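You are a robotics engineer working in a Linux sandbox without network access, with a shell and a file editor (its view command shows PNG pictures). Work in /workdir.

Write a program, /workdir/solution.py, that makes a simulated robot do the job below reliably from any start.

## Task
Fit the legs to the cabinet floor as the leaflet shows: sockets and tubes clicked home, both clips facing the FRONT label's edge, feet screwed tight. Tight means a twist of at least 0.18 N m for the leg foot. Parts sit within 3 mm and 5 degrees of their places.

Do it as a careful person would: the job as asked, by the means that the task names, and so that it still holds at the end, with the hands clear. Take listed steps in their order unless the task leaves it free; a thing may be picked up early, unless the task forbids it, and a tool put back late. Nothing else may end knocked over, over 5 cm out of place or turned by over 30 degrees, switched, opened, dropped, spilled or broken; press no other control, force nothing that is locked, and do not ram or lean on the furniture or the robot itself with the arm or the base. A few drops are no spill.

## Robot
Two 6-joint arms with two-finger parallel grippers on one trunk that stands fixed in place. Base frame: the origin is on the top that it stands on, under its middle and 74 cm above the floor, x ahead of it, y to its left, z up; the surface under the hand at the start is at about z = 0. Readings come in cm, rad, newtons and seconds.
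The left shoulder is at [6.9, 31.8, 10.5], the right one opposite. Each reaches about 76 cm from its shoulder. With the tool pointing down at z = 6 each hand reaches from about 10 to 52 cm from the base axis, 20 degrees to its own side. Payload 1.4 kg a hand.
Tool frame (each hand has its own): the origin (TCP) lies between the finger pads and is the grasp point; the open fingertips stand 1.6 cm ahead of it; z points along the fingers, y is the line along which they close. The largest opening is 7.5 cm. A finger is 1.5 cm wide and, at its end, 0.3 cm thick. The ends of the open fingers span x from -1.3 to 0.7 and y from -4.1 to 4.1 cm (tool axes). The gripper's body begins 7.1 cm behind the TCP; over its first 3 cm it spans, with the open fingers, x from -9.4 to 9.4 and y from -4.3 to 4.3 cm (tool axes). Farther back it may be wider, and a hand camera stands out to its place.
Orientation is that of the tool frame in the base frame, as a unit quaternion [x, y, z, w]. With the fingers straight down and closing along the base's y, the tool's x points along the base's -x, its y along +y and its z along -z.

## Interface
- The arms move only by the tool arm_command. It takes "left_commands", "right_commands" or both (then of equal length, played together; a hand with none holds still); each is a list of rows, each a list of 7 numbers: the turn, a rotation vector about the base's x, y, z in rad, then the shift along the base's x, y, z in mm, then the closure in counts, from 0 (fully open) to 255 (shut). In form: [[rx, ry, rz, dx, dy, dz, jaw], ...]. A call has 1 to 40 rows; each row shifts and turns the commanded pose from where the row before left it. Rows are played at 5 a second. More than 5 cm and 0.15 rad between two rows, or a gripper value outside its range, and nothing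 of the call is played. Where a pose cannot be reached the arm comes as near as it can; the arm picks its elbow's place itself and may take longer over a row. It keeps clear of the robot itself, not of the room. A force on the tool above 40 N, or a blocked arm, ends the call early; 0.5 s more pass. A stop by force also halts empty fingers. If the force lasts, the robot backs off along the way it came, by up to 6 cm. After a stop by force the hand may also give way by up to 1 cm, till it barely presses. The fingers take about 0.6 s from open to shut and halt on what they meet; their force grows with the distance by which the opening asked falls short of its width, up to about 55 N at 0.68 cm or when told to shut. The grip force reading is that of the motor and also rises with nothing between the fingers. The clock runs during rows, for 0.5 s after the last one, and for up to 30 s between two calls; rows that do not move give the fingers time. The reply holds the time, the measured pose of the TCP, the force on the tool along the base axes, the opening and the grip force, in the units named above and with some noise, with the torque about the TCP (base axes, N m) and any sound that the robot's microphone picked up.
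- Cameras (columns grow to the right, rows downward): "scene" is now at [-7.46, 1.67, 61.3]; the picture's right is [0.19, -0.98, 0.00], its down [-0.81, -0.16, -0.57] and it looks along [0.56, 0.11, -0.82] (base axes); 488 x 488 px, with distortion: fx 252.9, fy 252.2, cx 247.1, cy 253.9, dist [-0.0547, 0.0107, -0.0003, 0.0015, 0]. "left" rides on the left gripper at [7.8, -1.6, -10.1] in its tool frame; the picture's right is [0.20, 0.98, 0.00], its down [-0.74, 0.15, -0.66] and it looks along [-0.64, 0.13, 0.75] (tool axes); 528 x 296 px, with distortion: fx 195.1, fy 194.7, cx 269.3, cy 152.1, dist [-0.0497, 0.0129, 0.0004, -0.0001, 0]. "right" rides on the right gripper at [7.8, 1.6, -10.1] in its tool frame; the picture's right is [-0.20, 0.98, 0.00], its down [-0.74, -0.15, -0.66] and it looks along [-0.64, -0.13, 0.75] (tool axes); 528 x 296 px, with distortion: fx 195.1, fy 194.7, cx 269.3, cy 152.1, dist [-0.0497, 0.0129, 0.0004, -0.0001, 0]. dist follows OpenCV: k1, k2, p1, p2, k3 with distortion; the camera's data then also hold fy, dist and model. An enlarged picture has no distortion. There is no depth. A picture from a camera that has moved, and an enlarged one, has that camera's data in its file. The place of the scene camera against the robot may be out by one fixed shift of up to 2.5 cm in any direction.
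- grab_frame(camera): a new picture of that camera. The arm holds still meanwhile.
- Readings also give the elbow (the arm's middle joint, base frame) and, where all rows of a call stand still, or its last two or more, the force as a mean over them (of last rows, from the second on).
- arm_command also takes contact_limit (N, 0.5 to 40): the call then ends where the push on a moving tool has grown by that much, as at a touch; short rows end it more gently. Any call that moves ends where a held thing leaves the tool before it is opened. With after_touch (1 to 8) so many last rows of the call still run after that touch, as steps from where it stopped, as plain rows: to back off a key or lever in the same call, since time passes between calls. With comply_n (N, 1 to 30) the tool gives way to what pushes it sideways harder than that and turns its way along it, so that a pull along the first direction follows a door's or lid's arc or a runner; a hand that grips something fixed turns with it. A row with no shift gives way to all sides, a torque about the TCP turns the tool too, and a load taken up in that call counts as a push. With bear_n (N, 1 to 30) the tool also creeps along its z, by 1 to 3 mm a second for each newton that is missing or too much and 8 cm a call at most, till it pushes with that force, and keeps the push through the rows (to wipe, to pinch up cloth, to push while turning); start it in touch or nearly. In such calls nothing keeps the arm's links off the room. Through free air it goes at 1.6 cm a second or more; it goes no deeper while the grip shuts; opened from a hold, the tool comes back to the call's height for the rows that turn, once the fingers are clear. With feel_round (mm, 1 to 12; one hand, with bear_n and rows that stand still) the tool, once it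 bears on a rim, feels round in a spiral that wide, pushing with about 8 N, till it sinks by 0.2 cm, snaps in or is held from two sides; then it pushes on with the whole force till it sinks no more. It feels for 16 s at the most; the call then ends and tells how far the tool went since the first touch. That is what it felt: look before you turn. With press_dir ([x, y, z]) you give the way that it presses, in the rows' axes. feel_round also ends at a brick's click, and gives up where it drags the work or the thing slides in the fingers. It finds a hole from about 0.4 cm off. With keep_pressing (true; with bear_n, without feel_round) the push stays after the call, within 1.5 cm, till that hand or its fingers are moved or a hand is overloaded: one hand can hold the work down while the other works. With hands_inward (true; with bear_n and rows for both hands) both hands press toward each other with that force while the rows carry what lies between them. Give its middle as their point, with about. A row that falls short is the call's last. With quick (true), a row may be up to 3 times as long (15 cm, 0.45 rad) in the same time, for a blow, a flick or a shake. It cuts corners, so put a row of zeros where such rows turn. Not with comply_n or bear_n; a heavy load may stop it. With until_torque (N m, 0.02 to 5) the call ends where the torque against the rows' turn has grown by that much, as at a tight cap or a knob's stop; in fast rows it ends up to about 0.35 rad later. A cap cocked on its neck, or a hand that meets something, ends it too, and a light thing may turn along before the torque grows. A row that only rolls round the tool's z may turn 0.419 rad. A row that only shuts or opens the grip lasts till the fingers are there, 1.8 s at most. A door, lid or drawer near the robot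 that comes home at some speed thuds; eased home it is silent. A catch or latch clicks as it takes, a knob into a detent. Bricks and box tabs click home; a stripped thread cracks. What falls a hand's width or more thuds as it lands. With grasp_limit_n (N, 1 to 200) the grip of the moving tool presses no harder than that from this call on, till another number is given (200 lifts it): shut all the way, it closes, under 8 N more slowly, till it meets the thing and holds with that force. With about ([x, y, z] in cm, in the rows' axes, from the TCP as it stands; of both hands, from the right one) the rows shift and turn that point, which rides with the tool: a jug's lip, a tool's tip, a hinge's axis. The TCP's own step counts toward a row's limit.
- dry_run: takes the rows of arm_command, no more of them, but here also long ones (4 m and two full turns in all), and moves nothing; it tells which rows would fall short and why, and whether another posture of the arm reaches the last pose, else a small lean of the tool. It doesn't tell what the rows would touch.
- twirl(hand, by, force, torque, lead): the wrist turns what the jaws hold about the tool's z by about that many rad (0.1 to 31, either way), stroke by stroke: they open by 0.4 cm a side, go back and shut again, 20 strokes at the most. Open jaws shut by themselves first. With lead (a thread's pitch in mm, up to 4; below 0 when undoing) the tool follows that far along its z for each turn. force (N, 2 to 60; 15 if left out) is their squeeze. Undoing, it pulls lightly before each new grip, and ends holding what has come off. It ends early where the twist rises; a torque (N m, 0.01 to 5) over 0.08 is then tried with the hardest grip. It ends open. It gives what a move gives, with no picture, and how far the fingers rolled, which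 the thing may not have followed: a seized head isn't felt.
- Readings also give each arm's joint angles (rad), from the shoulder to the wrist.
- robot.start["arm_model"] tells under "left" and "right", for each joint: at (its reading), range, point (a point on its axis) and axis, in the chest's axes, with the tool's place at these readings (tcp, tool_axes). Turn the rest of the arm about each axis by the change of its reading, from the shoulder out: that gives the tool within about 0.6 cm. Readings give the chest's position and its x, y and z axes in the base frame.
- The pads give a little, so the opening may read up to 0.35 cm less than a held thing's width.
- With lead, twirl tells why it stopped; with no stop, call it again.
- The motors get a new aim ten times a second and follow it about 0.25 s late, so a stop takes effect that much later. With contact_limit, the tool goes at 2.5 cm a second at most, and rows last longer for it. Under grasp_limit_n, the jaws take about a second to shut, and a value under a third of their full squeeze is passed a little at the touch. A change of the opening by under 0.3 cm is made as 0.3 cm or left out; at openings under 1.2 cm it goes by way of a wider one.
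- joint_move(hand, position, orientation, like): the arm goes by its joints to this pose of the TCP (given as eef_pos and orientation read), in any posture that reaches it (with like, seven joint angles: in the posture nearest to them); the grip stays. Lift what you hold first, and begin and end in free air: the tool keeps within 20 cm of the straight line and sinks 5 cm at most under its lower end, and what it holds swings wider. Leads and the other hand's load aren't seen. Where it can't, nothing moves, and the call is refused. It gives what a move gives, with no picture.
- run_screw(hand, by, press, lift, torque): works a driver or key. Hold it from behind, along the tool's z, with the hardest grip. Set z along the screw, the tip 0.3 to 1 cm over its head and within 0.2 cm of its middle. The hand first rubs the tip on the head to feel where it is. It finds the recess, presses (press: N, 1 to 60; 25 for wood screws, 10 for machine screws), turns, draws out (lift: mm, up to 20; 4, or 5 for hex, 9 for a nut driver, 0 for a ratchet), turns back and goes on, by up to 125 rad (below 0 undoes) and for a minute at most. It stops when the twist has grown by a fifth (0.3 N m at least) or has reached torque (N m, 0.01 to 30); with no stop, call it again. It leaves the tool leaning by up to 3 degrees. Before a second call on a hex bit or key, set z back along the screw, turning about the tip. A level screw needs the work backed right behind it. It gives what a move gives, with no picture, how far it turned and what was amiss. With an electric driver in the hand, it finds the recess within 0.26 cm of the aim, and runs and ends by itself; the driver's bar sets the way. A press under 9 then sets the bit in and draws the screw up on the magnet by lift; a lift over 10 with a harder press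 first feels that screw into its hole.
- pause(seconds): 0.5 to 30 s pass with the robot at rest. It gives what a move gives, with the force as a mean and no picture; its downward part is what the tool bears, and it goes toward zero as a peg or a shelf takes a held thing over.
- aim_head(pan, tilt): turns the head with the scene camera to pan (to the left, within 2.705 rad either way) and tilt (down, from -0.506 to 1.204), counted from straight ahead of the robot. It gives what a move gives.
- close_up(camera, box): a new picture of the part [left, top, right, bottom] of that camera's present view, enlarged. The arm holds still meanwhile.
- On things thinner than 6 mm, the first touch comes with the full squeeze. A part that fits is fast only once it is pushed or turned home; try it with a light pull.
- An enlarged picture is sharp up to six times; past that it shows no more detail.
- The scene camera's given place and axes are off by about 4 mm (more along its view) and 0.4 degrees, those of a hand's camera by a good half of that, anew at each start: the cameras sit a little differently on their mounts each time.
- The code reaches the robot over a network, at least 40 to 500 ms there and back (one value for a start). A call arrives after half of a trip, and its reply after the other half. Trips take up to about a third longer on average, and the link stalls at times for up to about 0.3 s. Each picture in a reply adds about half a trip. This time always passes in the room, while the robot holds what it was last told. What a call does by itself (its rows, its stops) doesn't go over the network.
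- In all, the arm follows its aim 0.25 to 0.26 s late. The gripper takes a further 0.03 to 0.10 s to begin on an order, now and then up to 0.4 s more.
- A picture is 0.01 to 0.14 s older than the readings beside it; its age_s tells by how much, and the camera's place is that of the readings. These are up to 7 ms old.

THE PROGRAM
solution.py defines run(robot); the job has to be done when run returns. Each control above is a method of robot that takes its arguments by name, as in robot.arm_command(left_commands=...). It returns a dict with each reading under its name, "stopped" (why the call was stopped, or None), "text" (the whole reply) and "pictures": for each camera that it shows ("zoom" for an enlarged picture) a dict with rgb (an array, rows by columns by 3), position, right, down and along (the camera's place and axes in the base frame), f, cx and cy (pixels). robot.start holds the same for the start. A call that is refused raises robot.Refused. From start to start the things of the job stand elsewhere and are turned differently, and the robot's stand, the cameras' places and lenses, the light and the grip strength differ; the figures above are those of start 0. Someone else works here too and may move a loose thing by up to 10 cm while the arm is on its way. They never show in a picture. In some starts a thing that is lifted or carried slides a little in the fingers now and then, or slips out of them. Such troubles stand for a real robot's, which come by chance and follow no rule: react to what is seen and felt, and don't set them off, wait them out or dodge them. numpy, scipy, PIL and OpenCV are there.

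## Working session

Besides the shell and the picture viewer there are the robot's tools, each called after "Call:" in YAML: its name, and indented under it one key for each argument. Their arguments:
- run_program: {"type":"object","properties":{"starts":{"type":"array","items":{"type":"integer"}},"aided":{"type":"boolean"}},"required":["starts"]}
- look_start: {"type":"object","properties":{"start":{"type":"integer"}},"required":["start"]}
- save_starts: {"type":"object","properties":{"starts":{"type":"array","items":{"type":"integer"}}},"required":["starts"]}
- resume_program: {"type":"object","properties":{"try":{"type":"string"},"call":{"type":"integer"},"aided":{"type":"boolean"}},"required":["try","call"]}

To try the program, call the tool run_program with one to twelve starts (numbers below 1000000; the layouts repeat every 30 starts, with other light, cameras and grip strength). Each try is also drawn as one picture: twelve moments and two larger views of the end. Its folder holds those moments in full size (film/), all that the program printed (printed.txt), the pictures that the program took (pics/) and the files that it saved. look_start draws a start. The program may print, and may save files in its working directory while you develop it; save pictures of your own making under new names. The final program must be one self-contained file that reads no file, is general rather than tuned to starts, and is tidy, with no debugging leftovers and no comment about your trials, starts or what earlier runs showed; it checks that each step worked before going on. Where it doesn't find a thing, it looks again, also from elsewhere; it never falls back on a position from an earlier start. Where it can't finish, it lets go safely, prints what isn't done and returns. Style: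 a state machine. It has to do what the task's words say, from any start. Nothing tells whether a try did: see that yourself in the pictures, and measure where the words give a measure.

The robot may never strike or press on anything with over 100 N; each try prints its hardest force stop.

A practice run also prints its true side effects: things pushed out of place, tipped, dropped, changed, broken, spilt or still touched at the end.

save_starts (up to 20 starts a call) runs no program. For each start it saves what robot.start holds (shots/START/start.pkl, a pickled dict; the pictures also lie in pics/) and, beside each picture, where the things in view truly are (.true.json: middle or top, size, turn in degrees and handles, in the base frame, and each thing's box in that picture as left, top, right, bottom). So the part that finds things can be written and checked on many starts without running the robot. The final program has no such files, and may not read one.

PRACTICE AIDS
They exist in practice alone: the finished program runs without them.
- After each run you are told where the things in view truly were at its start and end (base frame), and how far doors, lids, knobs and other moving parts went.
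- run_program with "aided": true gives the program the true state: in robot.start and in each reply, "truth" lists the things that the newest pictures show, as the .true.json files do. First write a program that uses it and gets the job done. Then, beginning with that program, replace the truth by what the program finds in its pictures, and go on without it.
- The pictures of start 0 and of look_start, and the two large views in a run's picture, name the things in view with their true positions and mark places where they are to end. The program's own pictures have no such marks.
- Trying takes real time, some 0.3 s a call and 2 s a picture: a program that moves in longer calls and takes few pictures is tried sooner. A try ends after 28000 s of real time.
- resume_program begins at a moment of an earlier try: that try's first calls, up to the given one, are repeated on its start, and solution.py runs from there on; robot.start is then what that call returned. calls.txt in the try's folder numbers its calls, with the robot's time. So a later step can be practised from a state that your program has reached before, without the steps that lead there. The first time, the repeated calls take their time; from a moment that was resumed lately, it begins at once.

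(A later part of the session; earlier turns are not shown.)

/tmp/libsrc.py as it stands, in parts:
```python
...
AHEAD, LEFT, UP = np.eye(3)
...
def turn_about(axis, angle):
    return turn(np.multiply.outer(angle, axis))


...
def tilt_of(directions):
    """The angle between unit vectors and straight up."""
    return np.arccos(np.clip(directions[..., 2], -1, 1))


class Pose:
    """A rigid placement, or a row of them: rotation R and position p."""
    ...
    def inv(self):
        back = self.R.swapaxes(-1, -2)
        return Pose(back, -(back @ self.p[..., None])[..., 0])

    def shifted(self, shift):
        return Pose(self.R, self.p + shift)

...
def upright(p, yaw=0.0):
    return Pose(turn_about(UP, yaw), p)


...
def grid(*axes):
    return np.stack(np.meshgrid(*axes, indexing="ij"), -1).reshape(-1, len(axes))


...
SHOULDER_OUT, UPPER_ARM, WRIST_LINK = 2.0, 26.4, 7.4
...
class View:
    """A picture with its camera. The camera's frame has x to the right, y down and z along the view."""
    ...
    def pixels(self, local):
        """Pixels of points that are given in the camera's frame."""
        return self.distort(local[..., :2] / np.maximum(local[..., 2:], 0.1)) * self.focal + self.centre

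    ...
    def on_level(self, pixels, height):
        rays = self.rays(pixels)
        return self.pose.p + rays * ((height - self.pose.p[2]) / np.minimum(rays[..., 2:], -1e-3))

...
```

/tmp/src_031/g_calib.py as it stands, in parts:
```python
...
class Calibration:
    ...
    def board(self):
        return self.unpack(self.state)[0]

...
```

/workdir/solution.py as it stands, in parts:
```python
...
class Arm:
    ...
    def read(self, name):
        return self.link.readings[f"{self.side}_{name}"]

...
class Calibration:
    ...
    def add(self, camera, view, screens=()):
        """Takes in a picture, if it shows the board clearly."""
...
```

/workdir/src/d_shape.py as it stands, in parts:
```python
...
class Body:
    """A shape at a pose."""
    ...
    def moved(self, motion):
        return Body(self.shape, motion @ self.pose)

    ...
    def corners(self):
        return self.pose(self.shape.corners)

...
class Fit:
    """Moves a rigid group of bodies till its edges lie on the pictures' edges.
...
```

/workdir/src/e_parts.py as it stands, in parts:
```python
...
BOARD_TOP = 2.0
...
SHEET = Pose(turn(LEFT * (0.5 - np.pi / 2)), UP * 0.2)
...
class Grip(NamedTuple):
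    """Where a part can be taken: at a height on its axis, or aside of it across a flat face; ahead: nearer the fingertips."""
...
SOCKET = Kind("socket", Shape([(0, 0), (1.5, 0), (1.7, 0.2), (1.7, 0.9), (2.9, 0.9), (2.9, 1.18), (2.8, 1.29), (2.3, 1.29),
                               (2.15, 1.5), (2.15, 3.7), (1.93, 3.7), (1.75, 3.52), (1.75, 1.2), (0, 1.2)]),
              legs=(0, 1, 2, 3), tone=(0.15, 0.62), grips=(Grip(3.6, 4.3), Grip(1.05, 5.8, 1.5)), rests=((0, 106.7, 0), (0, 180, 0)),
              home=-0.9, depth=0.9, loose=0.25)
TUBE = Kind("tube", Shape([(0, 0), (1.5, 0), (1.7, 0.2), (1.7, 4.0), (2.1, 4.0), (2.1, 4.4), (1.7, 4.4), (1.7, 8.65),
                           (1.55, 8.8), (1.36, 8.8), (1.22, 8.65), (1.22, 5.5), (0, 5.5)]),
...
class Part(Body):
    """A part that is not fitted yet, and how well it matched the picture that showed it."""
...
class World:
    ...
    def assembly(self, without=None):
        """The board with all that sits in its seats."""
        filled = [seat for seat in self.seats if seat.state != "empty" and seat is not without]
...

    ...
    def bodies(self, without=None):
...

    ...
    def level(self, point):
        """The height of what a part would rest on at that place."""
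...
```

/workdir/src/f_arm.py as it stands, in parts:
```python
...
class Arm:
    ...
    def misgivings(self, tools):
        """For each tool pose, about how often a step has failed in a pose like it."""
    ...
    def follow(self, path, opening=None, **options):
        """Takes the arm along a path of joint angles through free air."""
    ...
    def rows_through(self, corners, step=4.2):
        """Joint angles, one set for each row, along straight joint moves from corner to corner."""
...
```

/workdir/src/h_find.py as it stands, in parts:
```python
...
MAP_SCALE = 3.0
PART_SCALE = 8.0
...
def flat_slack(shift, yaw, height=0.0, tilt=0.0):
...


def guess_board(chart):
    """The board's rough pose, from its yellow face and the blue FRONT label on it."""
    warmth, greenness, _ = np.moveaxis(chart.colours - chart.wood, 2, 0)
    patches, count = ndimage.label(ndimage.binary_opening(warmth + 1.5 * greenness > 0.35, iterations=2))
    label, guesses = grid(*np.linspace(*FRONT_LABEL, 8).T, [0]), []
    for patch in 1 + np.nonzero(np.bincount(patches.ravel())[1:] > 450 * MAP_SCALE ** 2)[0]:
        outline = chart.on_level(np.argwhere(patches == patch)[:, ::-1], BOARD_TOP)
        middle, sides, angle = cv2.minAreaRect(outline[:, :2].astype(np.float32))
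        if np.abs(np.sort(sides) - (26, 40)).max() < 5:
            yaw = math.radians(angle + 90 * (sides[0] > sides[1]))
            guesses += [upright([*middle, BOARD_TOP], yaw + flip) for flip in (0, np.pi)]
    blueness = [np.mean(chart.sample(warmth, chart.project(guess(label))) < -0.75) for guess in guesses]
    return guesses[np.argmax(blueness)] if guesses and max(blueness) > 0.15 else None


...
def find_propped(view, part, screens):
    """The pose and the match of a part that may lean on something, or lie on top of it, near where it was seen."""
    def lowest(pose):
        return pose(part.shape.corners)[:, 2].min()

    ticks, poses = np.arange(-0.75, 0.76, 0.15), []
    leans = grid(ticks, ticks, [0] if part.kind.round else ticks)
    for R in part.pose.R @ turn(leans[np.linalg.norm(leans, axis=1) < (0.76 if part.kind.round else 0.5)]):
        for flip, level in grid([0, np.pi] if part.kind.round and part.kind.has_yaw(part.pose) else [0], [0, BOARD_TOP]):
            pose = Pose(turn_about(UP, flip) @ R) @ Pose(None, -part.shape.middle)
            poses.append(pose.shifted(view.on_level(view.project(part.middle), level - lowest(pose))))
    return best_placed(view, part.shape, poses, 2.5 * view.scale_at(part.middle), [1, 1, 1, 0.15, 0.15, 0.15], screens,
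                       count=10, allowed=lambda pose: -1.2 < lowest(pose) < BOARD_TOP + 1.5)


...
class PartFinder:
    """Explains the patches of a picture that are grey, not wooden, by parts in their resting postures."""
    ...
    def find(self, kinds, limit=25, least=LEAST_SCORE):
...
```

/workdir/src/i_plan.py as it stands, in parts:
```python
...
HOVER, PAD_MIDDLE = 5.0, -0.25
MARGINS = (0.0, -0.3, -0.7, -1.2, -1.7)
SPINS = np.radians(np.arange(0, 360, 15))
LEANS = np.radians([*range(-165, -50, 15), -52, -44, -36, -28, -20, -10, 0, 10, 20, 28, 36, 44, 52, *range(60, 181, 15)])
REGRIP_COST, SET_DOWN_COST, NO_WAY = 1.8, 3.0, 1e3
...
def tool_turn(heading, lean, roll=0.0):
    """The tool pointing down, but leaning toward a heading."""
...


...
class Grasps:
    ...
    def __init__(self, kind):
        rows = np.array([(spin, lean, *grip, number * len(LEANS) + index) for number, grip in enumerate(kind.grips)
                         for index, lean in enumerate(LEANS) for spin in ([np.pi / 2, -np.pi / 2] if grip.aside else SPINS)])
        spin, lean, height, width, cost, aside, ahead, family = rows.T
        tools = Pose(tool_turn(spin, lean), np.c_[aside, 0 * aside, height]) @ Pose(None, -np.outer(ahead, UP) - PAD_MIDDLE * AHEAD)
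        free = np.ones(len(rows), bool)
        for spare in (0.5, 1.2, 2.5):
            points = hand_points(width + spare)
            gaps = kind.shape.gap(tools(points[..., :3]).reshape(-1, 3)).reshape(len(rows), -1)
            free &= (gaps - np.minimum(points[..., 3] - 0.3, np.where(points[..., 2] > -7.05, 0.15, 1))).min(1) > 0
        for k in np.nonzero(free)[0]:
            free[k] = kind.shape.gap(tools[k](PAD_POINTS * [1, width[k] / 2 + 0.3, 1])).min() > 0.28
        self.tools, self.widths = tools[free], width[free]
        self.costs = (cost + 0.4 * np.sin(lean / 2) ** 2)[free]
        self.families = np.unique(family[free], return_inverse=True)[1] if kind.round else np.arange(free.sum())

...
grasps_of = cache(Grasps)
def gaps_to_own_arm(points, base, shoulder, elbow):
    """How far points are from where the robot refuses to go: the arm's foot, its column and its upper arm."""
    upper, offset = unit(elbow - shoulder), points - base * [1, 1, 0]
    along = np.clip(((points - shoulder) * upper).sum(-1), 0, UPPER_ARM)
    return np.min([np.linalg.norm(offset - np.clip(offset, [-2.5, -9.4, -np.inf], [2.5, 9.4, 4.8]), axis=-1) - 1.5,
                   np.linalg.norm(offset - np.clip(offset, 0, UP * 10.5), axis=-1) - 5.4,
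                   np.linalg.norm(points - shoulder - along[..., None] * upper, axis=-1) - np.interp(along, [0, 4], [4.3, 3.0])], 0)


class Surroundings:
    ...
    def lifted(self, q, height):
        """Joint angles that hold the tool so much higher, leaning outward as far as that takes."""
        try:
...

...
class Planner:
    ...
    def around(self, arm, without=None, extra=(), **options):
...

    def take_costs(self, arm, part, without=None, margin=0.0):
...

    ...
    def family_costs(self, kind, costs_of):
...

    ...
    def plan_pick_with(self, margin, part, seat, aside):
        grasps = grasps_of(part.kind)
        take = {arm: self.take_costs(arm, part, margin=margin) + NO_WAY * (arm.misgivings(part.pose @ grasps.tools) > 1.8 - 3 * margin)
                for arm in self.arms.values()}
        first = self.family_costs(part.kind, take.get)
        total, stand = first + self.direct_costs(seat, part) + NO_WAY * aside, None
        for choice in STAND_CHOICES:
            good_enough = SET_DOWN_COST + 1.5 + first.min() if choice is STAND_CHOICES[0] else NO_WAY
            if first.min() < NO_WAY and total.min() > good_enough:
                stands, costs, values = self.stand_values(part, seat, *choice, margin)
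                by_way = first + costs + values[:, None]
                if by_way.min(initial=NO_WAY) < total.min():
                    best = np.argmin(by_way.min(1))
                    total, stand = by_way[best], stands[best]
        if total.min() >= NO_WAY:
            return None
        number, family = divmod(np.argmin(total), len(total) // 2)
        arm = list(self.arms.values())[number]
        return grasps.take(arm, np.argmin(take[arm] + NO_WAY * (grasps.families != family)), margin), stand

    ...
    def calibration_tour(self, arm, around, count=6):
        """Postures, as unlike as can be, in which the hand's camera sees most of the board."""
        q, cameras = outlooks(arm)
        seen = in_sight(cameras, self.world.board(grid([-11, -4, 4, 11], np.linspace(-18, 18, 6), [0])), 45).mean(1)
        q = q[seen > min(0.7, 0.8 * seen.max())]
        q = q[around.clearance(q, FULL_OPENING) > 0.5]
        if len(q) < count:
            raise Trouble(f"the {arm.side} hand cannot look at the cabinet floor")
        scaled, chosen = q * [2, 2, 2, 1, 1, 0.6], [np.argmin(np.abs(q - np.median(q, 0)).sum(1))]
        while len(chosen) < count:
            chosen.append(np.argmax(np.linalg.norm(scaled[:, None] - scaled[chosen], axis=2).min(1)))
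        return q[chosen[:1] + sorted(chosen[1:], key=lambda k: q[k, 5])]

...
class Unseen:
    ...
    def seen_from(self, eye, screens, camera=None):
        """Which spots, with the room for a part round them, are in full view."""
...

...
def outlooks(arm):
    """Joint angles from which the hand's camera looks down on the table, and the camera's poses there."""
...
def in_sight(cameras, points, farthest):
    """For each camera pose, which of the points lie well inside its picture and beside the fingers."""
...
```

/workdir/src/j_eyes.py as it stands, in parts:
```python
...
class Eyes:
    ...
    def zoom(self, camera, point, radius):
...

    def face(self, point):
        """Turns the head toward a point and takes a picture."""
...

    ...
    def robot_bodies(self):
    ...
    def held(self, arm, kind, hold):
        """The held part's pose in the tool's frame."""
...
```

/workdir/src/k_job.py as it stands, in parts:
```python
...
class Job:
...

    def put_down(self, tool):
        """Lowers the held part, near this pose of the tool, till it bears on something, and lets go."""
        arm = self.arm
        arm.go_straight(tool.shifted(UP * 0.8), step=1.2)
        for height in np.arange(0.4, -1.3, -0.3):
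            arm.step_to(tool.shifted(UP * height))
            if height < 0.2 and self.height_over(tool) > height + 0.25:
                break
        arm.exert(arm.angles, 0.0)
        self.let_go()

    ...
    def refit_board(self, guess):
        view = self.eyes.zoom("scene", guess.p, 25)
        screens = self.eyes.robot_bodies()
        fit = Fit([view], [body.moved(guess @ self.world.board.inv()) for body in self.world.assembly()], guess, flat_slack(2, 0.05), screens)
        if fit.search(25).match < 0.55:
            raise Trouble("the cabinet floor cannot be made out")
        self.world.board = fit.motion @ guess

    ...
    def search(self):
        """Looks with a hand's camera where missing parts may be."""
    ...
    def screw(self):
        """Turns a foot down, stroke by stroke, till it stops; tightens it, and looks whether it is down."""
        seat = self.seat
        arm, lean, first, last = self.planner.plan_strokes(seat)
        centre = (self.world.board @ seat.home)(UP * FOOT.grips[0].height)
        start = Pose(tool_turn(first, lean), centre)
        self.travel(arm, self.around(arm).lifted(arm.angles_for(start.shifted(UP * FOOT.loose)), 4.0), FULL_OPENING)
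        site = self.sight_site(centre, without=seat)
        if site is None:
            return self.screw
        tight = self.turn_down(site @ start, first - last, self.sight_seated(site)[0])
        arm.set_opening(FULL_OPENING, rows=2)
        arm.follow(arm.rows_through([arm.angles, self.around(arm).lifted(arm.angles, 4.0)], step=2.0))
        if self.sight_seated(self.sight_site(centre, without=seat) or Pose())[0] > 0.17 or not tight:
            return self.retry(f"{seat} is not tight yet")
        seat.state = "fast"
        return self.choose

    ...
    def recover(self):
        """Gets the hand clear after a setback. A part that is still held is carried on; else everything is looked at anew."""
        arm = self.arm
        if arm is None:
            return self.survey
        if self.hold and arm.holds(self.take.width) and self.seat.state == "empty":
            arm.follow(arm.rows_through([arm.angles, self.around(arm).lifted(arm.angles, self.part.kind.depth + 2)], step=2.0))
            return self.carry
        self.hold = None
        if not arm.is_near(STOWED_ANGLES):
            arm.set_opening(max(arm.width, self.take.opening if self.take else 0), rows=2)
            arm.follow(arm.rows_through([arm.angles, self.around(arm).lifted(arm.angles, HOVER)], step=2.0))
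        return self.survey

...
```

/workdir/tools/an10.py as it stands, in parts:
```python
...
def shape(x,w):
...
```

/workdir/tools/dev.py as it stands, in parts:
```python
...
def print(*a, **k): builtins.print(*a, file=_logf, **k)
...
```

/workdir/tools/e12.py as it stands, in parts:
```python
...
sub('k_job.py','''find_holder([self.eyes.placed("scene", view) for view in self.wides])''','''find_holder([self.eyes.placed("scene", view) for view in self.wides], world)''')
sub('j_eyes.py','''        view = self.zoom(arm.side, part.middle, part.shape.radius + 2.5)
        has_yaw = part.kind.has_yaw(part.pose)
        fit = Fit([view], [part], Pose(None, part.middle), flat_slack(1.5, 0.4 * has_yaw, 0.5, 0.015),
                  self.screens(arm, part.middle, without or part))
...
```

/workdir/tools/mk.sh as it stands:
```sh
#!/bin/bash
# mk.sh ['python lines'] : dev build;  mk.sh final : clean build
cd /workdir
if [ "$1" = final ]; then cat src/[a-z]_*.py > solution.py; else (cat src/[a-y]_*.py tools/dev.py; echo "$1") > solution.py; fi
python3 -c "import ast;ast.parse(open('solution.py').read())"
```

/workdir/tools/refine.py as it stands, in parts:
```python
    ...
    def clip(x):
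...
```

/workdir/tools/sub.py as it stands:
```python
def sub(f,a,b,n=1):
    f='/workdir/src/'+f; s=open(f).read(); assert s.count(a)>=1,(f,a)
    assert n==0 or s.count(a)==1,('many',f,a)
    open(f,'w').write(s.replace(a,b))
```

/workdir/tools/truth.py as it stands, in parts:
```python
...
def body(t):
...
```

```bash
cd /workdir && grep -c "MARGINS\[-2\]\|fingertips = " src/i_plan.py && grep -c "2 \* within) > 0.6" src/k_job.py && tools/mk.sh final && awk '{ if (length($0)>120) a++; if (length($0)>130) b++; if (length($0)>140) c++ } END {print a,b,c,NR}' solution.py && python3 - <<'E'
import re,ast,collections
s=open('/workdir/solution.py').read(); t=ast.parse(s)
words=collections.Counter(re.findall(r'[A-Za-z_]\w*',s))
names=set()
for n in ast.walk(t):
    if isinstance(n,(ast.FunctionDef,ast.ClassDef)): names.add(n.name)
    if isinstance(n,ast.Name) and isinstance(n.ctx,ast.Store): names.add(n.id)
    if isinstance(n,ast.Attribute) and isinstance(n.ctx,ast.Store): names.add(n.attr)
    if isinstance(n,ast.alias): names.add(n.asname or n.name)
print('once:',[n for n in names if words[n]==1])
for f in ast.walk(t):
    if isinstance(f,ast.FunctionDef):
        loads={n.id for n in ast.walk(f) if isinstance(n,ast.Name) and isinstance(n.ctx,ast.Load)}
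        st={n.id for n in ast.walk(f) if isinstance(n,ast.Name) and isinstance(n.ctx,ast.Store)}|{a.arg for a in f.args.args}
        u=[x for x in st-loads if x not in('_','self')]
        if u: print(f.name,u)
E
awk 'length($0)>130 {print FILENAME":"FNR": "$0}' src/*.py | cut -c1-200
```

```text
2
1
58 13 3 2486
once: ['__getitem__', '__str__', '__matmul__', '__call__']
guess_board ['count']
src/d_shape.py:303:             self.state, self.spread, self.match, self.count = max(ends, key=lambda e: e[2] - 0.002 * ((e[0] / self.slack) ** 2).sum())
src/e_parts.py:62:               legs=(0, 1, 2, 3), tone=(0.15, 0.62), grips=(Grip(3.6, 4.3), Grip(1.05, 5.8, 1.5)), rests=((0, 106.7, 0), (0, 180, 0)),
src/g_calib.py:36:         self.sightings.append((camera, arm.motor_angles if arm else view.told, view.pose.inv() @ fit.motion @ self.board, weights))
src/h_find.py:14:     return View(dict(rgb=rgb, right=right, down=down, along=along, position=view.pose.p, f=f, fy=fy, cx=cx, cy=cy, dist=view.dist))
src/h_find.py:86:     poses = [upright([x, board.p[1] + y, 0], yaw) for x, y, yaw in grid([42, 52, 62], [-15, -5, 5, 15], np.arange(-0.21, 0.22, 0.07))]
src/h_find.py:177:                 base = self.view.on_level(pixel, height + self.world.level(self.view.on_level(pixel, height + level))) - UP * height
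src/i_plan.py:69:         tools = Pose(tool_turn(spin, lean), np.c_[aside, 0 * aside, height]) @ Pose(None, -np.outer(ahead, UP) - PAD_MIDDLE * AHEAD)
src/i_plan.py:99:                    np.linalg.norm(points - shoulder - along[..., None] * upper, axis=-1) - np.interp(along, [0, 4], [4.3, 3.0])], 0)
src/i_plan.py:286:         take = {arm: self.take_costs(arm, part, margin=margin) + NO_WAY * (arm.misgivings(part.pose @ grasps.tools) > 1.8 - 3 * margin)
src/i_plan.py:433:                 options.append((unseen.weights @ unseen.seen_from(cameras.p[k], screens, cameras[k]) * (1.0 if arm is busy_arm else 0.8), arm, q[k]))
src/i_plan.py:466:     tools = Pose(tool_turn(heading, lean, roll), np.c_[radius * np.cos(heading), radius * np.sin(heading), height] + arm.kin.base * [1, 1, 0])
src/j_eyes.py:88:             slid.search(2.2 * scale, [[0, 0, 0, 0, lean, 0] for lean in np.arange(-0.6, 0.61, 0.075)], count=8, reaches=(12, 8, 5, 3, 2))
src/k_job.py:147:         fit = Fit([view], [body.moved(guess @ self.world.board.inv()) for body in self.world.assembly()], guess, flat_slack(2, 0.05), screens)
```

```bash
cd /workdir && awk 'length($0)>120 && length($0)<=130 {print FILENAME":"FNR":"$0}' src/*.py | sed 's/^src\///'
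```

```text
d_shape.py:52:                gap = np.minimum(gap, np.hypot(np.maximum(out, 0), np.maximum(over, 0)) + np.minimum(np.maximum(out, over), 0))
e_parts.py:9:              lines=[((-13, -20, 0), (-13, 20, 0)), *flat_lines((0, -5), (4, 5), 0.03), *flat_lines(*FRONT_LABEL, 0.03)],
e_parts.py:11:BOARD_PRINT = Shape(blocks=[box_corners((-14.3, -21.3, -2), (14.3, 21.3, -1.7)), box_corners((-0.3, -5.3, 0), (4.3, 5.3, 0.05)),
e_parts.py:21:                lines=SHEET(np.array(flat_lines((0, -21), (30.1, 21), 0.02) + flat_lines((2.05, -19.4), (10.95, -5.7), 0.02))))
e_parts.py:28:    """Where a part can be taken: at a height on its axis, or aside of it across a flat face; ahead: nearer the fingertips."""
e_parts.py:40:    home: its height over the board when fitted. depth: how far it goes in. loose: how much of that is left to push or screw."""
e_parts.py:52:        """How well brightnesses suit the kind. A face that is turned to the light, or from it, may leave the usual range."""
e_parts.py:60:SOCKET = Kind("socket", Shape([(0, 0), (1.5, 0), (1.7, 0.2), (1.7, 0.9), (2.9, 0.9), (2.9, 1.18), (2.8, 1.29), (2.3, 1.29),
e_parts.py:74:            grips=(Grip(2.2, 4.38), Grip(0.9, 4.38, 1.5), Grip(2.2, 5.89, 0.1, aside=0.755), Grip(0.9, 5.89, 1.5, aside=0.755)),
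e_parts.py:76:FOOT = Kind("foot", Shape([(0, 0), (0.88, 0), (1.19, 0.31), (1.19, 2.6), (1.65, 2.6), (1.65, 3.1), (2.6, 3.1), (2.6, 4.5),
e_parts.py:135:        return any(other.leg == seat.leg and other.state != "empty" for other in self.seats[self.seats.index(seat) + 1:])
e_parts.py:154:FINGER = np.array([[0.75, 0, 1.65], [0.75, 0.35, 1.65], [-0.3, 0, 1.5], [-0.3, 0.35, 1.5], [-5.5, 0, -4], [-5.5, 2.6, -5.5],
f_arm.py:186:        rows = np.r_[0, np.cumsum(np.maximum(np.linalg.norm(np.diff(tools.p, axis=0), axis=1) / step, turns / 0.135) + 1e-6)]
h_find.py:11:    rgb = cv2.resize(view.rgb, None, fx=factor, fy=factor, interpolation=cv2.INTER_AREA if factor < 1 else cv2.INTER_CUBIC)
h_find.py:65:    pose, match = best_placed(map_of(views, HOLDER_TOP), HOLDER, poses, WORK_AREA[1, 1] * MAP_SCALE, flat_slack(200, 0.05),
h_find.py:78:        for flip, level in grid([0, np.pi] if part.kind.round and part.kind.has_yaw(part.pose) else [0], [0, BOARD_TOP]):
h_find.py:143:            self.open &= np.hypot(*(np.indices(density.shape) - np.array([row, column])[:, None, None])) > 1.5 * PART_SCALE
h_find.py:163:        """Where near the seed the kind's edges match best in this posture, and where they do when it is turned round."""
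h_find.py:184:        """How much of the part's outline is filled with unexplained grey, for each shift of up to reach pixels each way."""
h_find.py:227:        rivals = kept + [other for other in world.dismissed if other.kind is part.kind and other.score + 0.08 > part.score]
i_plan.py:8:LEANS = np.radians([*range(-165, -50, 15), -52, -44, -36, -28, -20, -10, 0, 10, 20, 28, 36, 44, 52, *range(60, 181, 15)])
i_plan.py:67:                         for index, lean in enumerate(LEANS) for spin in ([np.pi / 2, -np.pi / 2] if grip.aside else SPINS)])
i_plan.py:133:        links = np.concatenate([shoulder + shares[2:] * (elbow - shoulder), elbow + shares[1:] * (knuckle - elbow), wrist], 1)
i_plan.py:140:        """How awkward it is to come straight down to each of the tool poses and to leave again, with the fingers open."""
i_plan.py:153:        cost = (0.9 * lean[at] ** 2 + 0.8 * np.maximum(0, 1 - room / 0.15) ** 2 + 0.9 * np.maximum(0, 1 - clear / 1.2) ** 2
i_plan.py:189:    """How awkward it is to push down hard from each tool pose. The push must have a short lever on the weak wrist joints,
i_plan.py:255:        return self.family_costs(seat.kind, lambda arm: self.seat_costs(arm, seat, grasps.tools, grasps.widths, without))
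i_plan.py:258:        """Stands for the part, the cost of each grasp family there, and the cost of all that is left to do from there."""
i_plan.py:260:        costs = np.array([self.family_costs(part.kind, lambda arm: self.take_costs(arm, Part(part.kind, pose), part, margin))
i_plan.py:318:        ways, middle = grid(SPINS, np.radians([0, 15, 28, 38, 46, 52]), SPINS[::2], [0, 0.6, 1.2, 1.8]), part.corners.mean(0)
i_plan.py:324:        unfit = np.r_[grasps.costs, 3 + rise] + 3 * np.abs(tools.R[:, 2, 1]) + 6 * np.maximum(tilt_of(-tools.axis) - 0.7, 0)
i_plan.py:352:            by_margin = [self.around(arm, margin=margin).visit_costs(stand @ tools, width) - 2 * margin for margin in MARGINS]
i_plan.py:385:        tools = Pose(tool_turn(*grid([0, np.pi], LEANS).T), [(near + far) / 2, 0, top]) @ Pose(None, -PAD_MIDDLE * AHEAD)
i_plan.py:464:    heading, radius, height, lean, roll = grid(np.arange(-1.8, 1.81, 0.2), [15, 21, 27, 33, 39], [17, 23], [-0.3, 0, 0.3, 0.6],
j_eyes.py:20:        view.pose = arm.pose @ arm.mount @ arm.mount_error if arm else view.told.shifted(self.head_shift) @ self.head_error
j_eyes.py:48:        near = [body for body in self.world.bodies(without) if np.linalg.norm(body.middle - point) < 22 and body.shape.radius < 8]
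j_eyes.py:53:        view, screens = self.zoom(arm.side, part.middle, part.shape.radius + 2.5), self.screens(arm, part.middle, without or part)
j_eyes.py:73:                for part in PartFinder(close, world, screens, known + found, patch.middle, area).find(kinds, 3, least=0.25):
j_eyes.py:103:                fit.search(70, [[0, 0, 0, 0, 0, yaw] for yaw in np.arange(-0.2, 0.21, 0.04)], count=5, reaches=(12, 8, 5, 3, 2))
j_eyes.py:116:        for height, yaw in grid(np.unique([0, kind.loose / 2, kind.loose]), [0] if kind.round else [0, -0.2, 0.2, -0.45, 0.45]):
j_eyes.py:117:            fit = Fit([view], [Body(kind.shape, home)], home, [0.06, 0.06, 1.0, 0.01, 0.01, 0.5 * (not kind.round)], screens)
k_job.py:19:        self.arm = self.sent_to = self.seat = self.part = self.take = self.stand = self.hold = self.origin = self.goal = None
k_job.py:383:        asides = [np.zeros(3)] + [0.33 * turn_about(UP, angle) @ AHEAD for angle in np.radians([0, 180, 60, 240, 120, 300])]
k_job.py:552:        """Gets the hand clear after a setback. A part that is still held is carried on; else everything is looked at anew."""
k_job.py:557:            arm.follow(arm.rows_through([arm.angles, self.around(arm).lifted(arm.angles, self.part.kind.depth + 2)], step=2.0))
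```

```bash
cd /workdir && cp -r src /tmp/src_before && cd tools && cat > e22.py <<'E'
from sub import sub
import re
def brk(f,line_part,*afters):
    "break the (unique) line containing line_part after each given text, aligning with the innermost open bracket"
    p='/workdir/src/'+f; L=open(p).read().split('\n'); idx=[i for i,l in enumerate(L) if line_part in l]; assert len(idx)==1,(f,line_part,idx)
    i=idx[0]; rest=L[i]; out=[]; stack=[]
    base=len(rest)-len(rest.lstrip())
    for a in afters:
        assert rest.count(a)>=1,(f,a); k=rest.index(a)+len(a); head=rest[:k]
        for c,ch in enumerate(head):
            if ch in '([{': stack.append(c+1)
            elif ch in ')]}' and stack: stack.pop()
        out.append(head.rstrip()); rest=' '*(stack[-1] if stack else base)+rest[k:].lstrip()
    L[i:i+1]=out+[rest]; open(p,'w').write('\n'.join(L))
sub('d_shape.py',"""                gap = np.minimum(gap, np.hypot(np.maximum(out, 0), np.maximum(over, 0)) + np.minimum(np.maximum(out, over), 0))
""","""                outside = np.hypot(np.maximum(out, 0), np.maximum(over, 0))
                gap = np.minimum(gap, outside + np.minimum(np.maximum(out, over), 0))
""")
sub('d_shape.py',"""            self.state, self.spread, self.match, self.count = max(ends, key=lambda e: e[2] - 0.002 * ((e[0] / self.slack) ** 2).sum())
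""","""            best = max(ends, key=lambda end: end[2] - 0.002 * ((end[0] / self.slack) ** 2).sum())
            self.state, self.spread, self.match, self.count = best
""")
brk('e_parts.py',"lines=[((-13, -20, 0), (-13, 20, 0))","(4, 5), 0.03),")
brk('e_parts.py',"BOARD_PRINT = ","(14.3, 21.3, -1.7)),")
brk('e_parts.py',"lines=SHEET(np.array(","(30.1, 21), 0.02)")
sub('e_parts.py','''    """Where a part can be taken: at a height on its axis, or aside of it across a flat face; ahead: nearer the fingertips."""''',
'''    """Where a part can be taken: at a height on its axis, or aside of it across a flat face.
    ahead: how much nearer to the fingertips than usual it is held."""''')
sub('e_parts.py','''    home: its height over the board when fitted. depth: how far it goes in. loose: how much of that is left to push or screw."""''',
'''    home: its height over the board when fitted.
    depth: how far it goes in. loose: how much of that is left to push or screw."""''')
sub('e_parts.py',"How well brightnesses suit the kind. A face that is turned to the light, or from it, may leave the usual range.","How well brightnesses suit the kind. A face turned to the light, or from it, may leave the usual range.")
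sub('e_parts.py',"""(2.9, 1.18), (2.8, 1.29), (2.3, 1.29),
                               (2.15, 1.5),""","""(2.9, 1.18), (2.8, 1.29),
                               (2.3, 1.29), (2.15, 1.5),""")
sub('e_parts.py',"""(1.75, 3.52), (1.75, 1.2), (0, 1.2)]),
              legs=(0, 1, 2, 3), tone=(0.15, 0.62), grips=(Grip(3.6, 4.3), Grip(1.05, 5.8, 1.5)), rests=((0, 106.7, 0), (0, 180, 0)),
""","""(1.75, 3.52), (1.75, 1.2), (0, 1.2)]),
              legs=(0, 1, 2, 3), tone=(0.15, 0.62), rests=((0, 106.7, 0), (0, 180, 0)),
              grips=(Grip(3.6, 4.3), Grip(1.05, 5.8, 1.5)),
""")
brk('e_parts.py',"grips=(Grip(2.2, 4.38)","Grip(0.9, 4.38, 1.5),")
sub('e_parts.py',"""(2.6, 3.1), (2.6, 4.5),
                           (2.5, 4.6),""","""(2.6, 3.1),
                           (2.6, 4.5), (2.5, 4.6),""")
sub('e_parts.py',"""        return any(other.leg == seat.leg and other.state != "empty" for other in self.seats[self.seats.index(seat) + 1:])
""","""        later = self.seats[self.seats.index(seat) + 1:]
        return any(other.leg == seat.leg and other.state != "empty" for other in later)
""")
sub('e_parts.py',"""[-5.5, 0, -4], [-5.5, 2.6, -5.5],
                   [0.75, 2.7, -4.6],""","""[-5.5, 0, -4],
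                   [-5.5, 2.6, -5.5], [0.75, 2.7, -4.6],""")
sub('f_arm.py',"""        rows = np.r_[0, np.cumsum(np.maximum(np.linalg.norm(np.diff(tools.p, axis=0), axis=1) / step, turns / 0.135) + 1e-6)]
""","""        shifts = np.linalg.norm(np.diff(tools.p, axis=0), axis=1)
        rows = np.r_[0, np.cumsum(np.maximum(shifts / step, turns / 0.135) + 1e-6)]
""")
sub('g_calib.py',"""        self.sightings.append((camera, arm.motor_angles if arm else view.told, view.pose.inv() @ fit.motion @ self.board, weights))
""","""        board_in_camera = view.pose.inv() @ fit.motion @ self.board
        self.sightings.append((camera, arm.motor_angles if arm else view.told, board_in_camera, weights))
""")
sub('h_find.py',"""    rgb = cv2.resize(view.rgb, None, fx=factor, fy=factor, interpolation=cv2.INTER_AREA if factor < 1 else cv2.INTER_CUBIC)
""","""    method = cv2.INTER_AREA if factor < 1 else cv2.INTER_CUBIC
    rgb = cv2.resize(view.rgb, None, fx=factor, fy=factor, interpolation=method)
""")
brk('h_find.py',"return View(dict(rgb=rgb, right=right","position=view.pose.p,")
sub('h_find.py',"patches, count = ndimage.label(","patches, _ = ndimage.label(")
sub('h_find.py',"""WORK_AREA[1, 1] * MAP_SCALE, flat_slack(200, 0.05),
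                              count=6""","""WORK_AREA[1, 1] * MAP_SCALE,
                              flat_slack(200, 0.05), count=6""")
sub('h_find.py',"""    leans = grid(ticks, ticks, [0] if part.kind.round else ticks)
""","""    leans = grid(ticks, ticks, [0] if part.kind.round else ticks)
    flips = [0, np.pi] if part.kind.round and part.kind.has_yaw(part.pose) else [0]
""")
sub('h_find.py',"grid([0, np.pi] if part.kind.round and part.kind.has_yaw(part.pose) else [0], [0, BOARD_TOP])","grid(flips, [0, BOARD_TOP])")
sub('h_find.py',"""    poses = [upright([x, board.p[1] + y, 0], yaw) for x, y, yaw in grid([42, 52, 62], [-15, -5, 5, 15], np.arange(-0.21, 0.22, 0.07))]
""","""    places = grid([42, 52, 62], [-15, -5, 5, 15], np.arange(-0.21, 0.22, 0.07))
    poses = [upright([x, board.p[1] + y, 0], yaw) for x, y, yaw in places]
""")
sub('h_find.py',"""            self.open &= np.hypot(*(np.indices(density.shape) - np.array([row, column])[:, None, None])) > 1.5 * PART_SCALE
""","""            rows, columns = np.indices(density.shape)
            self.open &= np.hypot(rows - row, columns - column) > 1.5 * PART_SCALE
""")
sub('h_find.py',"Where near the seed the kind's edges match best in this posture, and where they do when it is turned round.","Where near the seed the kind's edges match best in this posture, and where when it is turned round.")
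sub('h_find.py',"""                base = self.view.on_level(pixel, height + self.world.level(self.view.on_level(pixel, height + level))) - UP * height
""","""                ground = self.world.level(self.view.on_level(pixel, height + level))
                base = self.view.on_level(pixel, height + ground) - UP * height
""")
sub('h_find.py',"How much of the part's outline is filled with unexplained grey, for each shift of up to reach pixels each way.","How much of the part's outline is filled with unexplained grey, for each shift of up to reach pixels.")
brk('h_find.py',"rivals = kept + [other","world.dismissed")
brk('i_plan.py',"LEANS = np.radians(","44, 52,")
sub('i_plan.py',"""        rows = np.array([(spin, lean, *grip, number * len(LEANS) + index) for number, grip in enumerate(kind.grips)
                         for index, lean in enumerate(LEANS) for spin in""","""        rows = np.array([(spin, lean, *grip, number * len(LEANS) + index)
                         for number, grip in enumerate(kind.grips) for index, lean in enumerate(LEANS)
                         for spin in""")
sub('i_plan.py',"""        tools = Pose(tool_turn(spin, lean), np.c_[aside, 0 * aside, height]) @ Pose(None, -np.outer(ahead, UP) - PAD_MIDDLE * AHEAD)
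""","""        pads = Pose(tool_turn(spin, lean), np.c_[aside, 0 * aside, height])
        tools = pads @ Pose(None, -np.outer(ahead, UP) - PAD_MIDDLE * AHEAD)
""")
sub('i_plan.py',"""    along = np.clip(((points - shoulder) * upper).sum(-1), 0, UPPER_ARM)
""","""    along = np.clip(((points - shoulder) * upper).sum(-1), 0, UPPER_ARM)
    girth = np.interp(along, [0, 4], [4.3, 3.0])
""")
sub('i_plan.py',"axis=-1) - np.interp(along, [0, 4], [4.3, 3.0])], 0)","axis=-1) - girth], 0)")
brk('i_plan.py',"links = np.concatenate([shoulder","(elbow - shoulder),")
sub('i_plan.py',"How awkward it is to come straight down to each of the tool poses and to leave again, with the fingers open.","How awkward it is to come straight down to each of the tool poses and to leave again, fingers open.")
sub('i_plan.py',""" + 0.9 * np.maximum(0, 1 - clear / 1.2) ** 2
                + 2 * slant[at]""","""
                + 0.9 * np.maximum(0, 1 - clear / 1.2) ** 2 + 2 * slant[at]""")
sub('i_plan.py',"""The push must have a short lever on the weak wrist joints,
    and the aim""","""The push must have a short lever on the weak wrist
    joints, and the aim""")
brk('i_plan.py',"return self.family_costs(seat.kind, lambda arm","(seat.kind,")
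sub('i_plan.py',"Stands for the part, the cost of each grasp family there, and the cost of all that is left to do from there.","Stands for the part, the cost of each grasp family there, and the cost of all that is left to do then.")
sub('i_plan.py',"""        costs = np.array([self.family_costs(part.kind, lambda arm: self.take_costs(arm, Part(part.kind, pose), part, margin))
                          for pose in stands]).reshape(len(stands), -1)
""","""        costs = np.array([self.family_costs(part.kind, lambda arm: self.take_costs(arm, placed, part, margin))
                          for placed in (Part(part.kind, pose) for pose in stands)]).reshape(len(stands), -1)
""")
sub('i_plan.py',"""        take = {arm: self.take_costs(arm, part, margin=margin) + NO_WAY * (arm.misgivings(part.pose @ grasps.tools) > 1.8 - 3 * margin)
                for arm""","""        take = {arm: self.take_costs(arm, part, margin=margin)
                + NO_WAY * (arm.misgivings(part.pose @ grasps.tools) > 1.8 - 3 * margin) for arm""")
sub('i_plan.py',"""        grasps = grasps_of(part.kind)
        ways, middle = grid(SPINS, np.radians([0, 15, 28, 38, 46, 52]), SPINS[::2], [0, 0.6, 1.2, 1.8]), part.corners.mean(0)
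""","""        grasps, middle = grasps_of(part.kind), part.corners.mean(0)
        ways = grid(SPINS, np.radians([0, 15, 28, 38, 46, 52]), SPINS[::2], [0, 0.6, 1.2, 1.8])
""")
sub('i_plan.py',"""        unfit = np.r_[grasps.costs, 3 + rise] + 3 * np.abs(tools.R[:, 2, 1]) + 6 * np.maximum(tilt_of(-tools.axis) - 0.7, 0)
""","""        unfit = np.r_[grasps.costs, 3 + rise] + 3 * np.abs(tools.R[:, 2, 1])
        unfit += 6 * np.maximum(tilt_of(-tools.axis) - 0.7, 0)
""")
brk('i_plan.py',"by_margin = [self.around(","- 2 * margin")
sub('i_plan.py',"""        tools = Pose(tool_turn(*grid([0, np.pi], LEANS).T), [(near + far) / 2, 0, top]) @ Pose(None, -PAD_MIDDLE * AHEAD)
""","""        pads = Pose(tool_turn(*grid([0, np.pi], LEANS).T), [(near + far) / 2, 0, top])
        tools = pads @ Pose(None, -PAD_MIDDLE * AHEAD)
""")
sub('i_plan.py',"""            q, cameras = outlooks(arm)
            gains = in_sight(cameras, unseen.spots, 36) @ unseen.weights * (1.0 if arm is busy_arm else 0.8)
            best = np.argsort(-gains)[:150]
""","""            q, cameras = outlooks(arm)
            best = np.argsort(-(in_sight(cameras, unseen.spots, 36) @ unseen.weights))[:150]
""")
sub('i_plan.py',"""                options.append((unseen.weights @ unseen.seen_from(cameras.p[k], screens, cameras[k]) * (1.0 if arm is busy_arm else 0.8), arm, q[k]))
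""","""                gain = unseen.weights @ unseen.seen_from(cameras.p[k], screens, cameras[k])
                options.append((gain * (1.0 if arm is busy_arm else 0.8), arm, q[k]))
""")
sub('i_plan.py',"""[17, 23], [-0.3, 0, 0.3, 0.6],
                                               np.arange(-1.8, 1.81, 0.6)).T
    tools = Pose(tool_turn(heading, lean, roll), np.c_[radius * np.cos(heading), radius * np.sin(heading), height] + arm.kin.base * [1, 1, 0])
""","""[17, 23],
                                               [-0.3, 0, 0.3, 0.6], np.arange(-1.8, 1.81, 0.6)).T
    places = np.c_[radius * np.cos(heading), radius * np.sin(heading), height] + arm.kin.base * [1, 1, 0]
    tools = Pose(tool_turn(heading, lean, roll), places)
""")
sub('j_eyes.py',"""        view.pose = arm.pose @ arm.mount @ arm.mount_error if arm else view.told.shifted(self.head_shift) @ self.head_error
""","""        if arm:
            view.pose = arm.pose @ arm.mount @ arm.mount_error
        else:
            view.pose = view.told.shifted(self.head_shift) @ self.head_error
""")
brk('j_eyes.py',"near = [body for body in self.world.bodies(without)","bodies(without)")
sub('j_eyes.py',"""        view, screens = self.zoom(arm.side, part.middle, part.shape.radius + 2.5), self.screens(arm, part.middle, without or part)
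        has_yaw = part.kind.has_yaw(part.pose)
""","""        view = self.zoom(arm.side, part.middle, part.shape.radius + 2.5)
        screens, has_yaw = self.screens(arm, part.middle, without or part), part.kind.has_yaw(part.pose)
""")
sub('j_eyes.py',"""                for part in PartFinder(close, world, screens, known + found, patch.middle, area).find(kinds, 3, least=0.25):
""","""                finder = PartFinder(close, world, screens, known + found, patch.middle, area)
                for part in finder.find(kinds, 3, least=0.25):
""")
sub('j_eyes.py',"""            slid.search(2.2 * scale, [[0, 0, 0, 0, lean, 0] for lean in np.arange(-0.6, 0.61, 0.075)], count=8, reaches=(12, 8, 5, 3, 2))
""","""            leans = [[0, 0, 0, 0, lean, 0] for lean in np.arange(-0.6, 0.61, 0.075)]
            slid.search(2.2 * scale, leans, count=8, reaches=(12, 8, 5, 3, 2))
""")
sub('j_eyes.py',"""                fit.search(70, [[0, 0, 0, 0, 0, yaw] for yaw in np.arange(-0.2, 0.21, 0.04)], count=5, reaches=(12, 8, 5, 3, 2))
""","""                yaws = [[0, 0, 0, 0, 0, yaw] for yaw in np.arange(-0.2, 0.21, 0.04)]
                fit.search(70, yaws, count=5, reaches=(12, 8, 5, 3, 2))
""")
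sub('j_eyes.py',"""        for height, yaw in grid(np.unique([0, kind.loose / 2, kind.loose]), [0] if kind.round else [0, -0.2, 0.2, -0.45, 0.45]):
            fit = Fit([view], [Body(kind.shape, home)], home, [0.06, 0.06, 1.0, 0.01, 0.01, 0.5 * (not kind.round)], screens)
""","""        slack, yaws = flat_slack(0.06, 0.5 * (not kind.round), 1.0, 0.01), [0, -0.2, 0.2, -0.45, 0.45]
        for height, yaw in grid(np.unique([0, kind.loose / 2, kind.loose]), [0] if kind.round else yaws):
            fit = Fit([view], [Body(kind.shape, home)], home, slack, screens)
""")
sub('k_job.py',"""        self.arm = self.sent_to = self.seat = self.part = self.take = self.stand = self.hold = self.origin = self.goal = None
""","""        self.arm = self.sent_to = self.seat = self.part = None
        self.take = self.stand = self.hold = self.origin = self.goal = None
""")
sub('k_job.py',"""        screens = self.eyes.robot_bodies()
        fit = Fit([view], [body.moved(guess @ self.world.board.inv()) for body in self.world.assembly()], guess, flat_slack(2, 0.05), screens)
""","""        bodies = [body.moved(guess @ self.world.board.inv()) for body in self.world.assembly()]
        fit = Fit([view], bodies, guess, flat_slack(2, 0.05), self.eyes.robot_bodies())
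""")
sub('k_job.py',"""        asides = [np.zeros(3)] + [0.33 * turn_about(UP, angle) @ AHEAD for angle in np.radians([0, 180, 60, 240, 120, 300])]
""","""        asides = [np.zeros(3), *(0.33 * turn_about(UP, np.radians([0, 180, 60, 240, 120, 300])) @ AHEAD)]
""")
sub('k_job.py','''"""Gets the hand clear after a setback. A part that is still held is carried on; else everything is looked at anew."""''','''"""Gets the hand clear after a setback. A part that is still held is carried on; else all is looked at anew."""''')
sub('k_job.py',"""    def put_down(self, tool):""",'''    def draw_back(self, height):
        """Raises the hand, which leans outward where it does not get so high otherwise."""
        arm = self.arm
        arm.follow(arm.rows_through([arm.angles, self.around(arm).lifted(arm.angles, height)], step=2.0))

    def put_down(self, tool):''')
sub('k_job.py',"arm.follow(arm.rows_through([arm.angles, self.around(arm).lifted(arm.angles, self.part.kind.depth + 2)], step=2.0))","self.draw_back(self.part.kind.depth + 2)")
sub('k_job.py',"arm.follow(arm.rows_through([arm.angles, self.around(arm).lifted(arm.angles, HOVER)], step=2.0))","self.draw_back(HOVER)")
sub('k_job.py',"arm.follow(arm.rows_through([arm.angles, self.around(arm).lifted(arm.angles, 4.0)], step=2.0))","self.draw_back(4.0)")
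E
python3 e22.py && cd .. && tools/mk.sh final && awk 'length($0)>120 {print FILENAME":"FNR":"$0}' src/*.py; diff -r /tmp/src_before src | grep -A1 '^>.*\(flat_lines((0, -21)\|rivals\|by_margin\|near = \|LEANS = \|BOARD_PRINT\|family_costs(seat\)' | head -30
```

```text
src/e_parts.py:66:                               (2.3, 1.29), (2.15, 1.5), (2.15, 3.7), (1.93, 3.7), (1.75, 3.52), (1.75, 1.2), (0, 1.2)]),
> BOARD_PRINT = Shape(blocks=[box_corners((-14.3, -21.3, -2), (14.3, 21.3, -1.7)),
>                             box_corners((-0.3, -5.3, 0), (4.3, 5.3, 0.05)),
--
>                 lines=SHEET(np.array(flat_lines((0, -21), (30.1, 21), 0.02)
>                                      + flat_lines((2.05, -19.4), (10.95, -5.7), 0.02))))
--
>         rivals = kept + [other for other in world.dismissed
>                          if other.kind is part.kind and other.score + 0.08 > part.score]
--
> LEANS = np.radians([*range(-165, -50, 15), -52, -44, -36, -28, -20, -10, 0, 10, 20, 28, 36, 44, 52,
>                     *range(60, 181, 15)])
--
>         return self.family_costs(seat.kind,
>                                  lambda arm: self.seat_costs(arm, seat, grasps.tools, grasps.widths, without))
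--
>             by_margin = [self.around(arm, margin=margin).visit_costs(stand @ tools, width) - 2 * margin
>                          for margin in MARGINS]
--
>         near = [body for body in self.world.bodies(without)
>                 if np.linalg.norm(body.middle - point) < 22 and body.shape.radius < 8]
```

```bash
cd /workdir/tools && cat > e23.py <<'E'
from sub import sub
sub('e_parts.py',"(1.75, 3.52), (1.75, 1.2), (0, 1.2)]),","(1.75, 3.52), (1.75, 1.2),\n                               (0, 1.2)]),")
E
python3 e23.py && cd .. && tools/mk.sh "DROP={'socket':[int(_rng.integers(1,5))],'clip':[int(_rng.integers(1,3))],'foot':[int(_rng.integers(1,5))]}" && tail -2 solution.py
```

```text
Job.travel = _tr
DROP={'socket':[int(_rng.integers(1,5))],'clip':[int(_rng.integers(1,3))],'foot':[int(_rng.integers(1,5))]}
```

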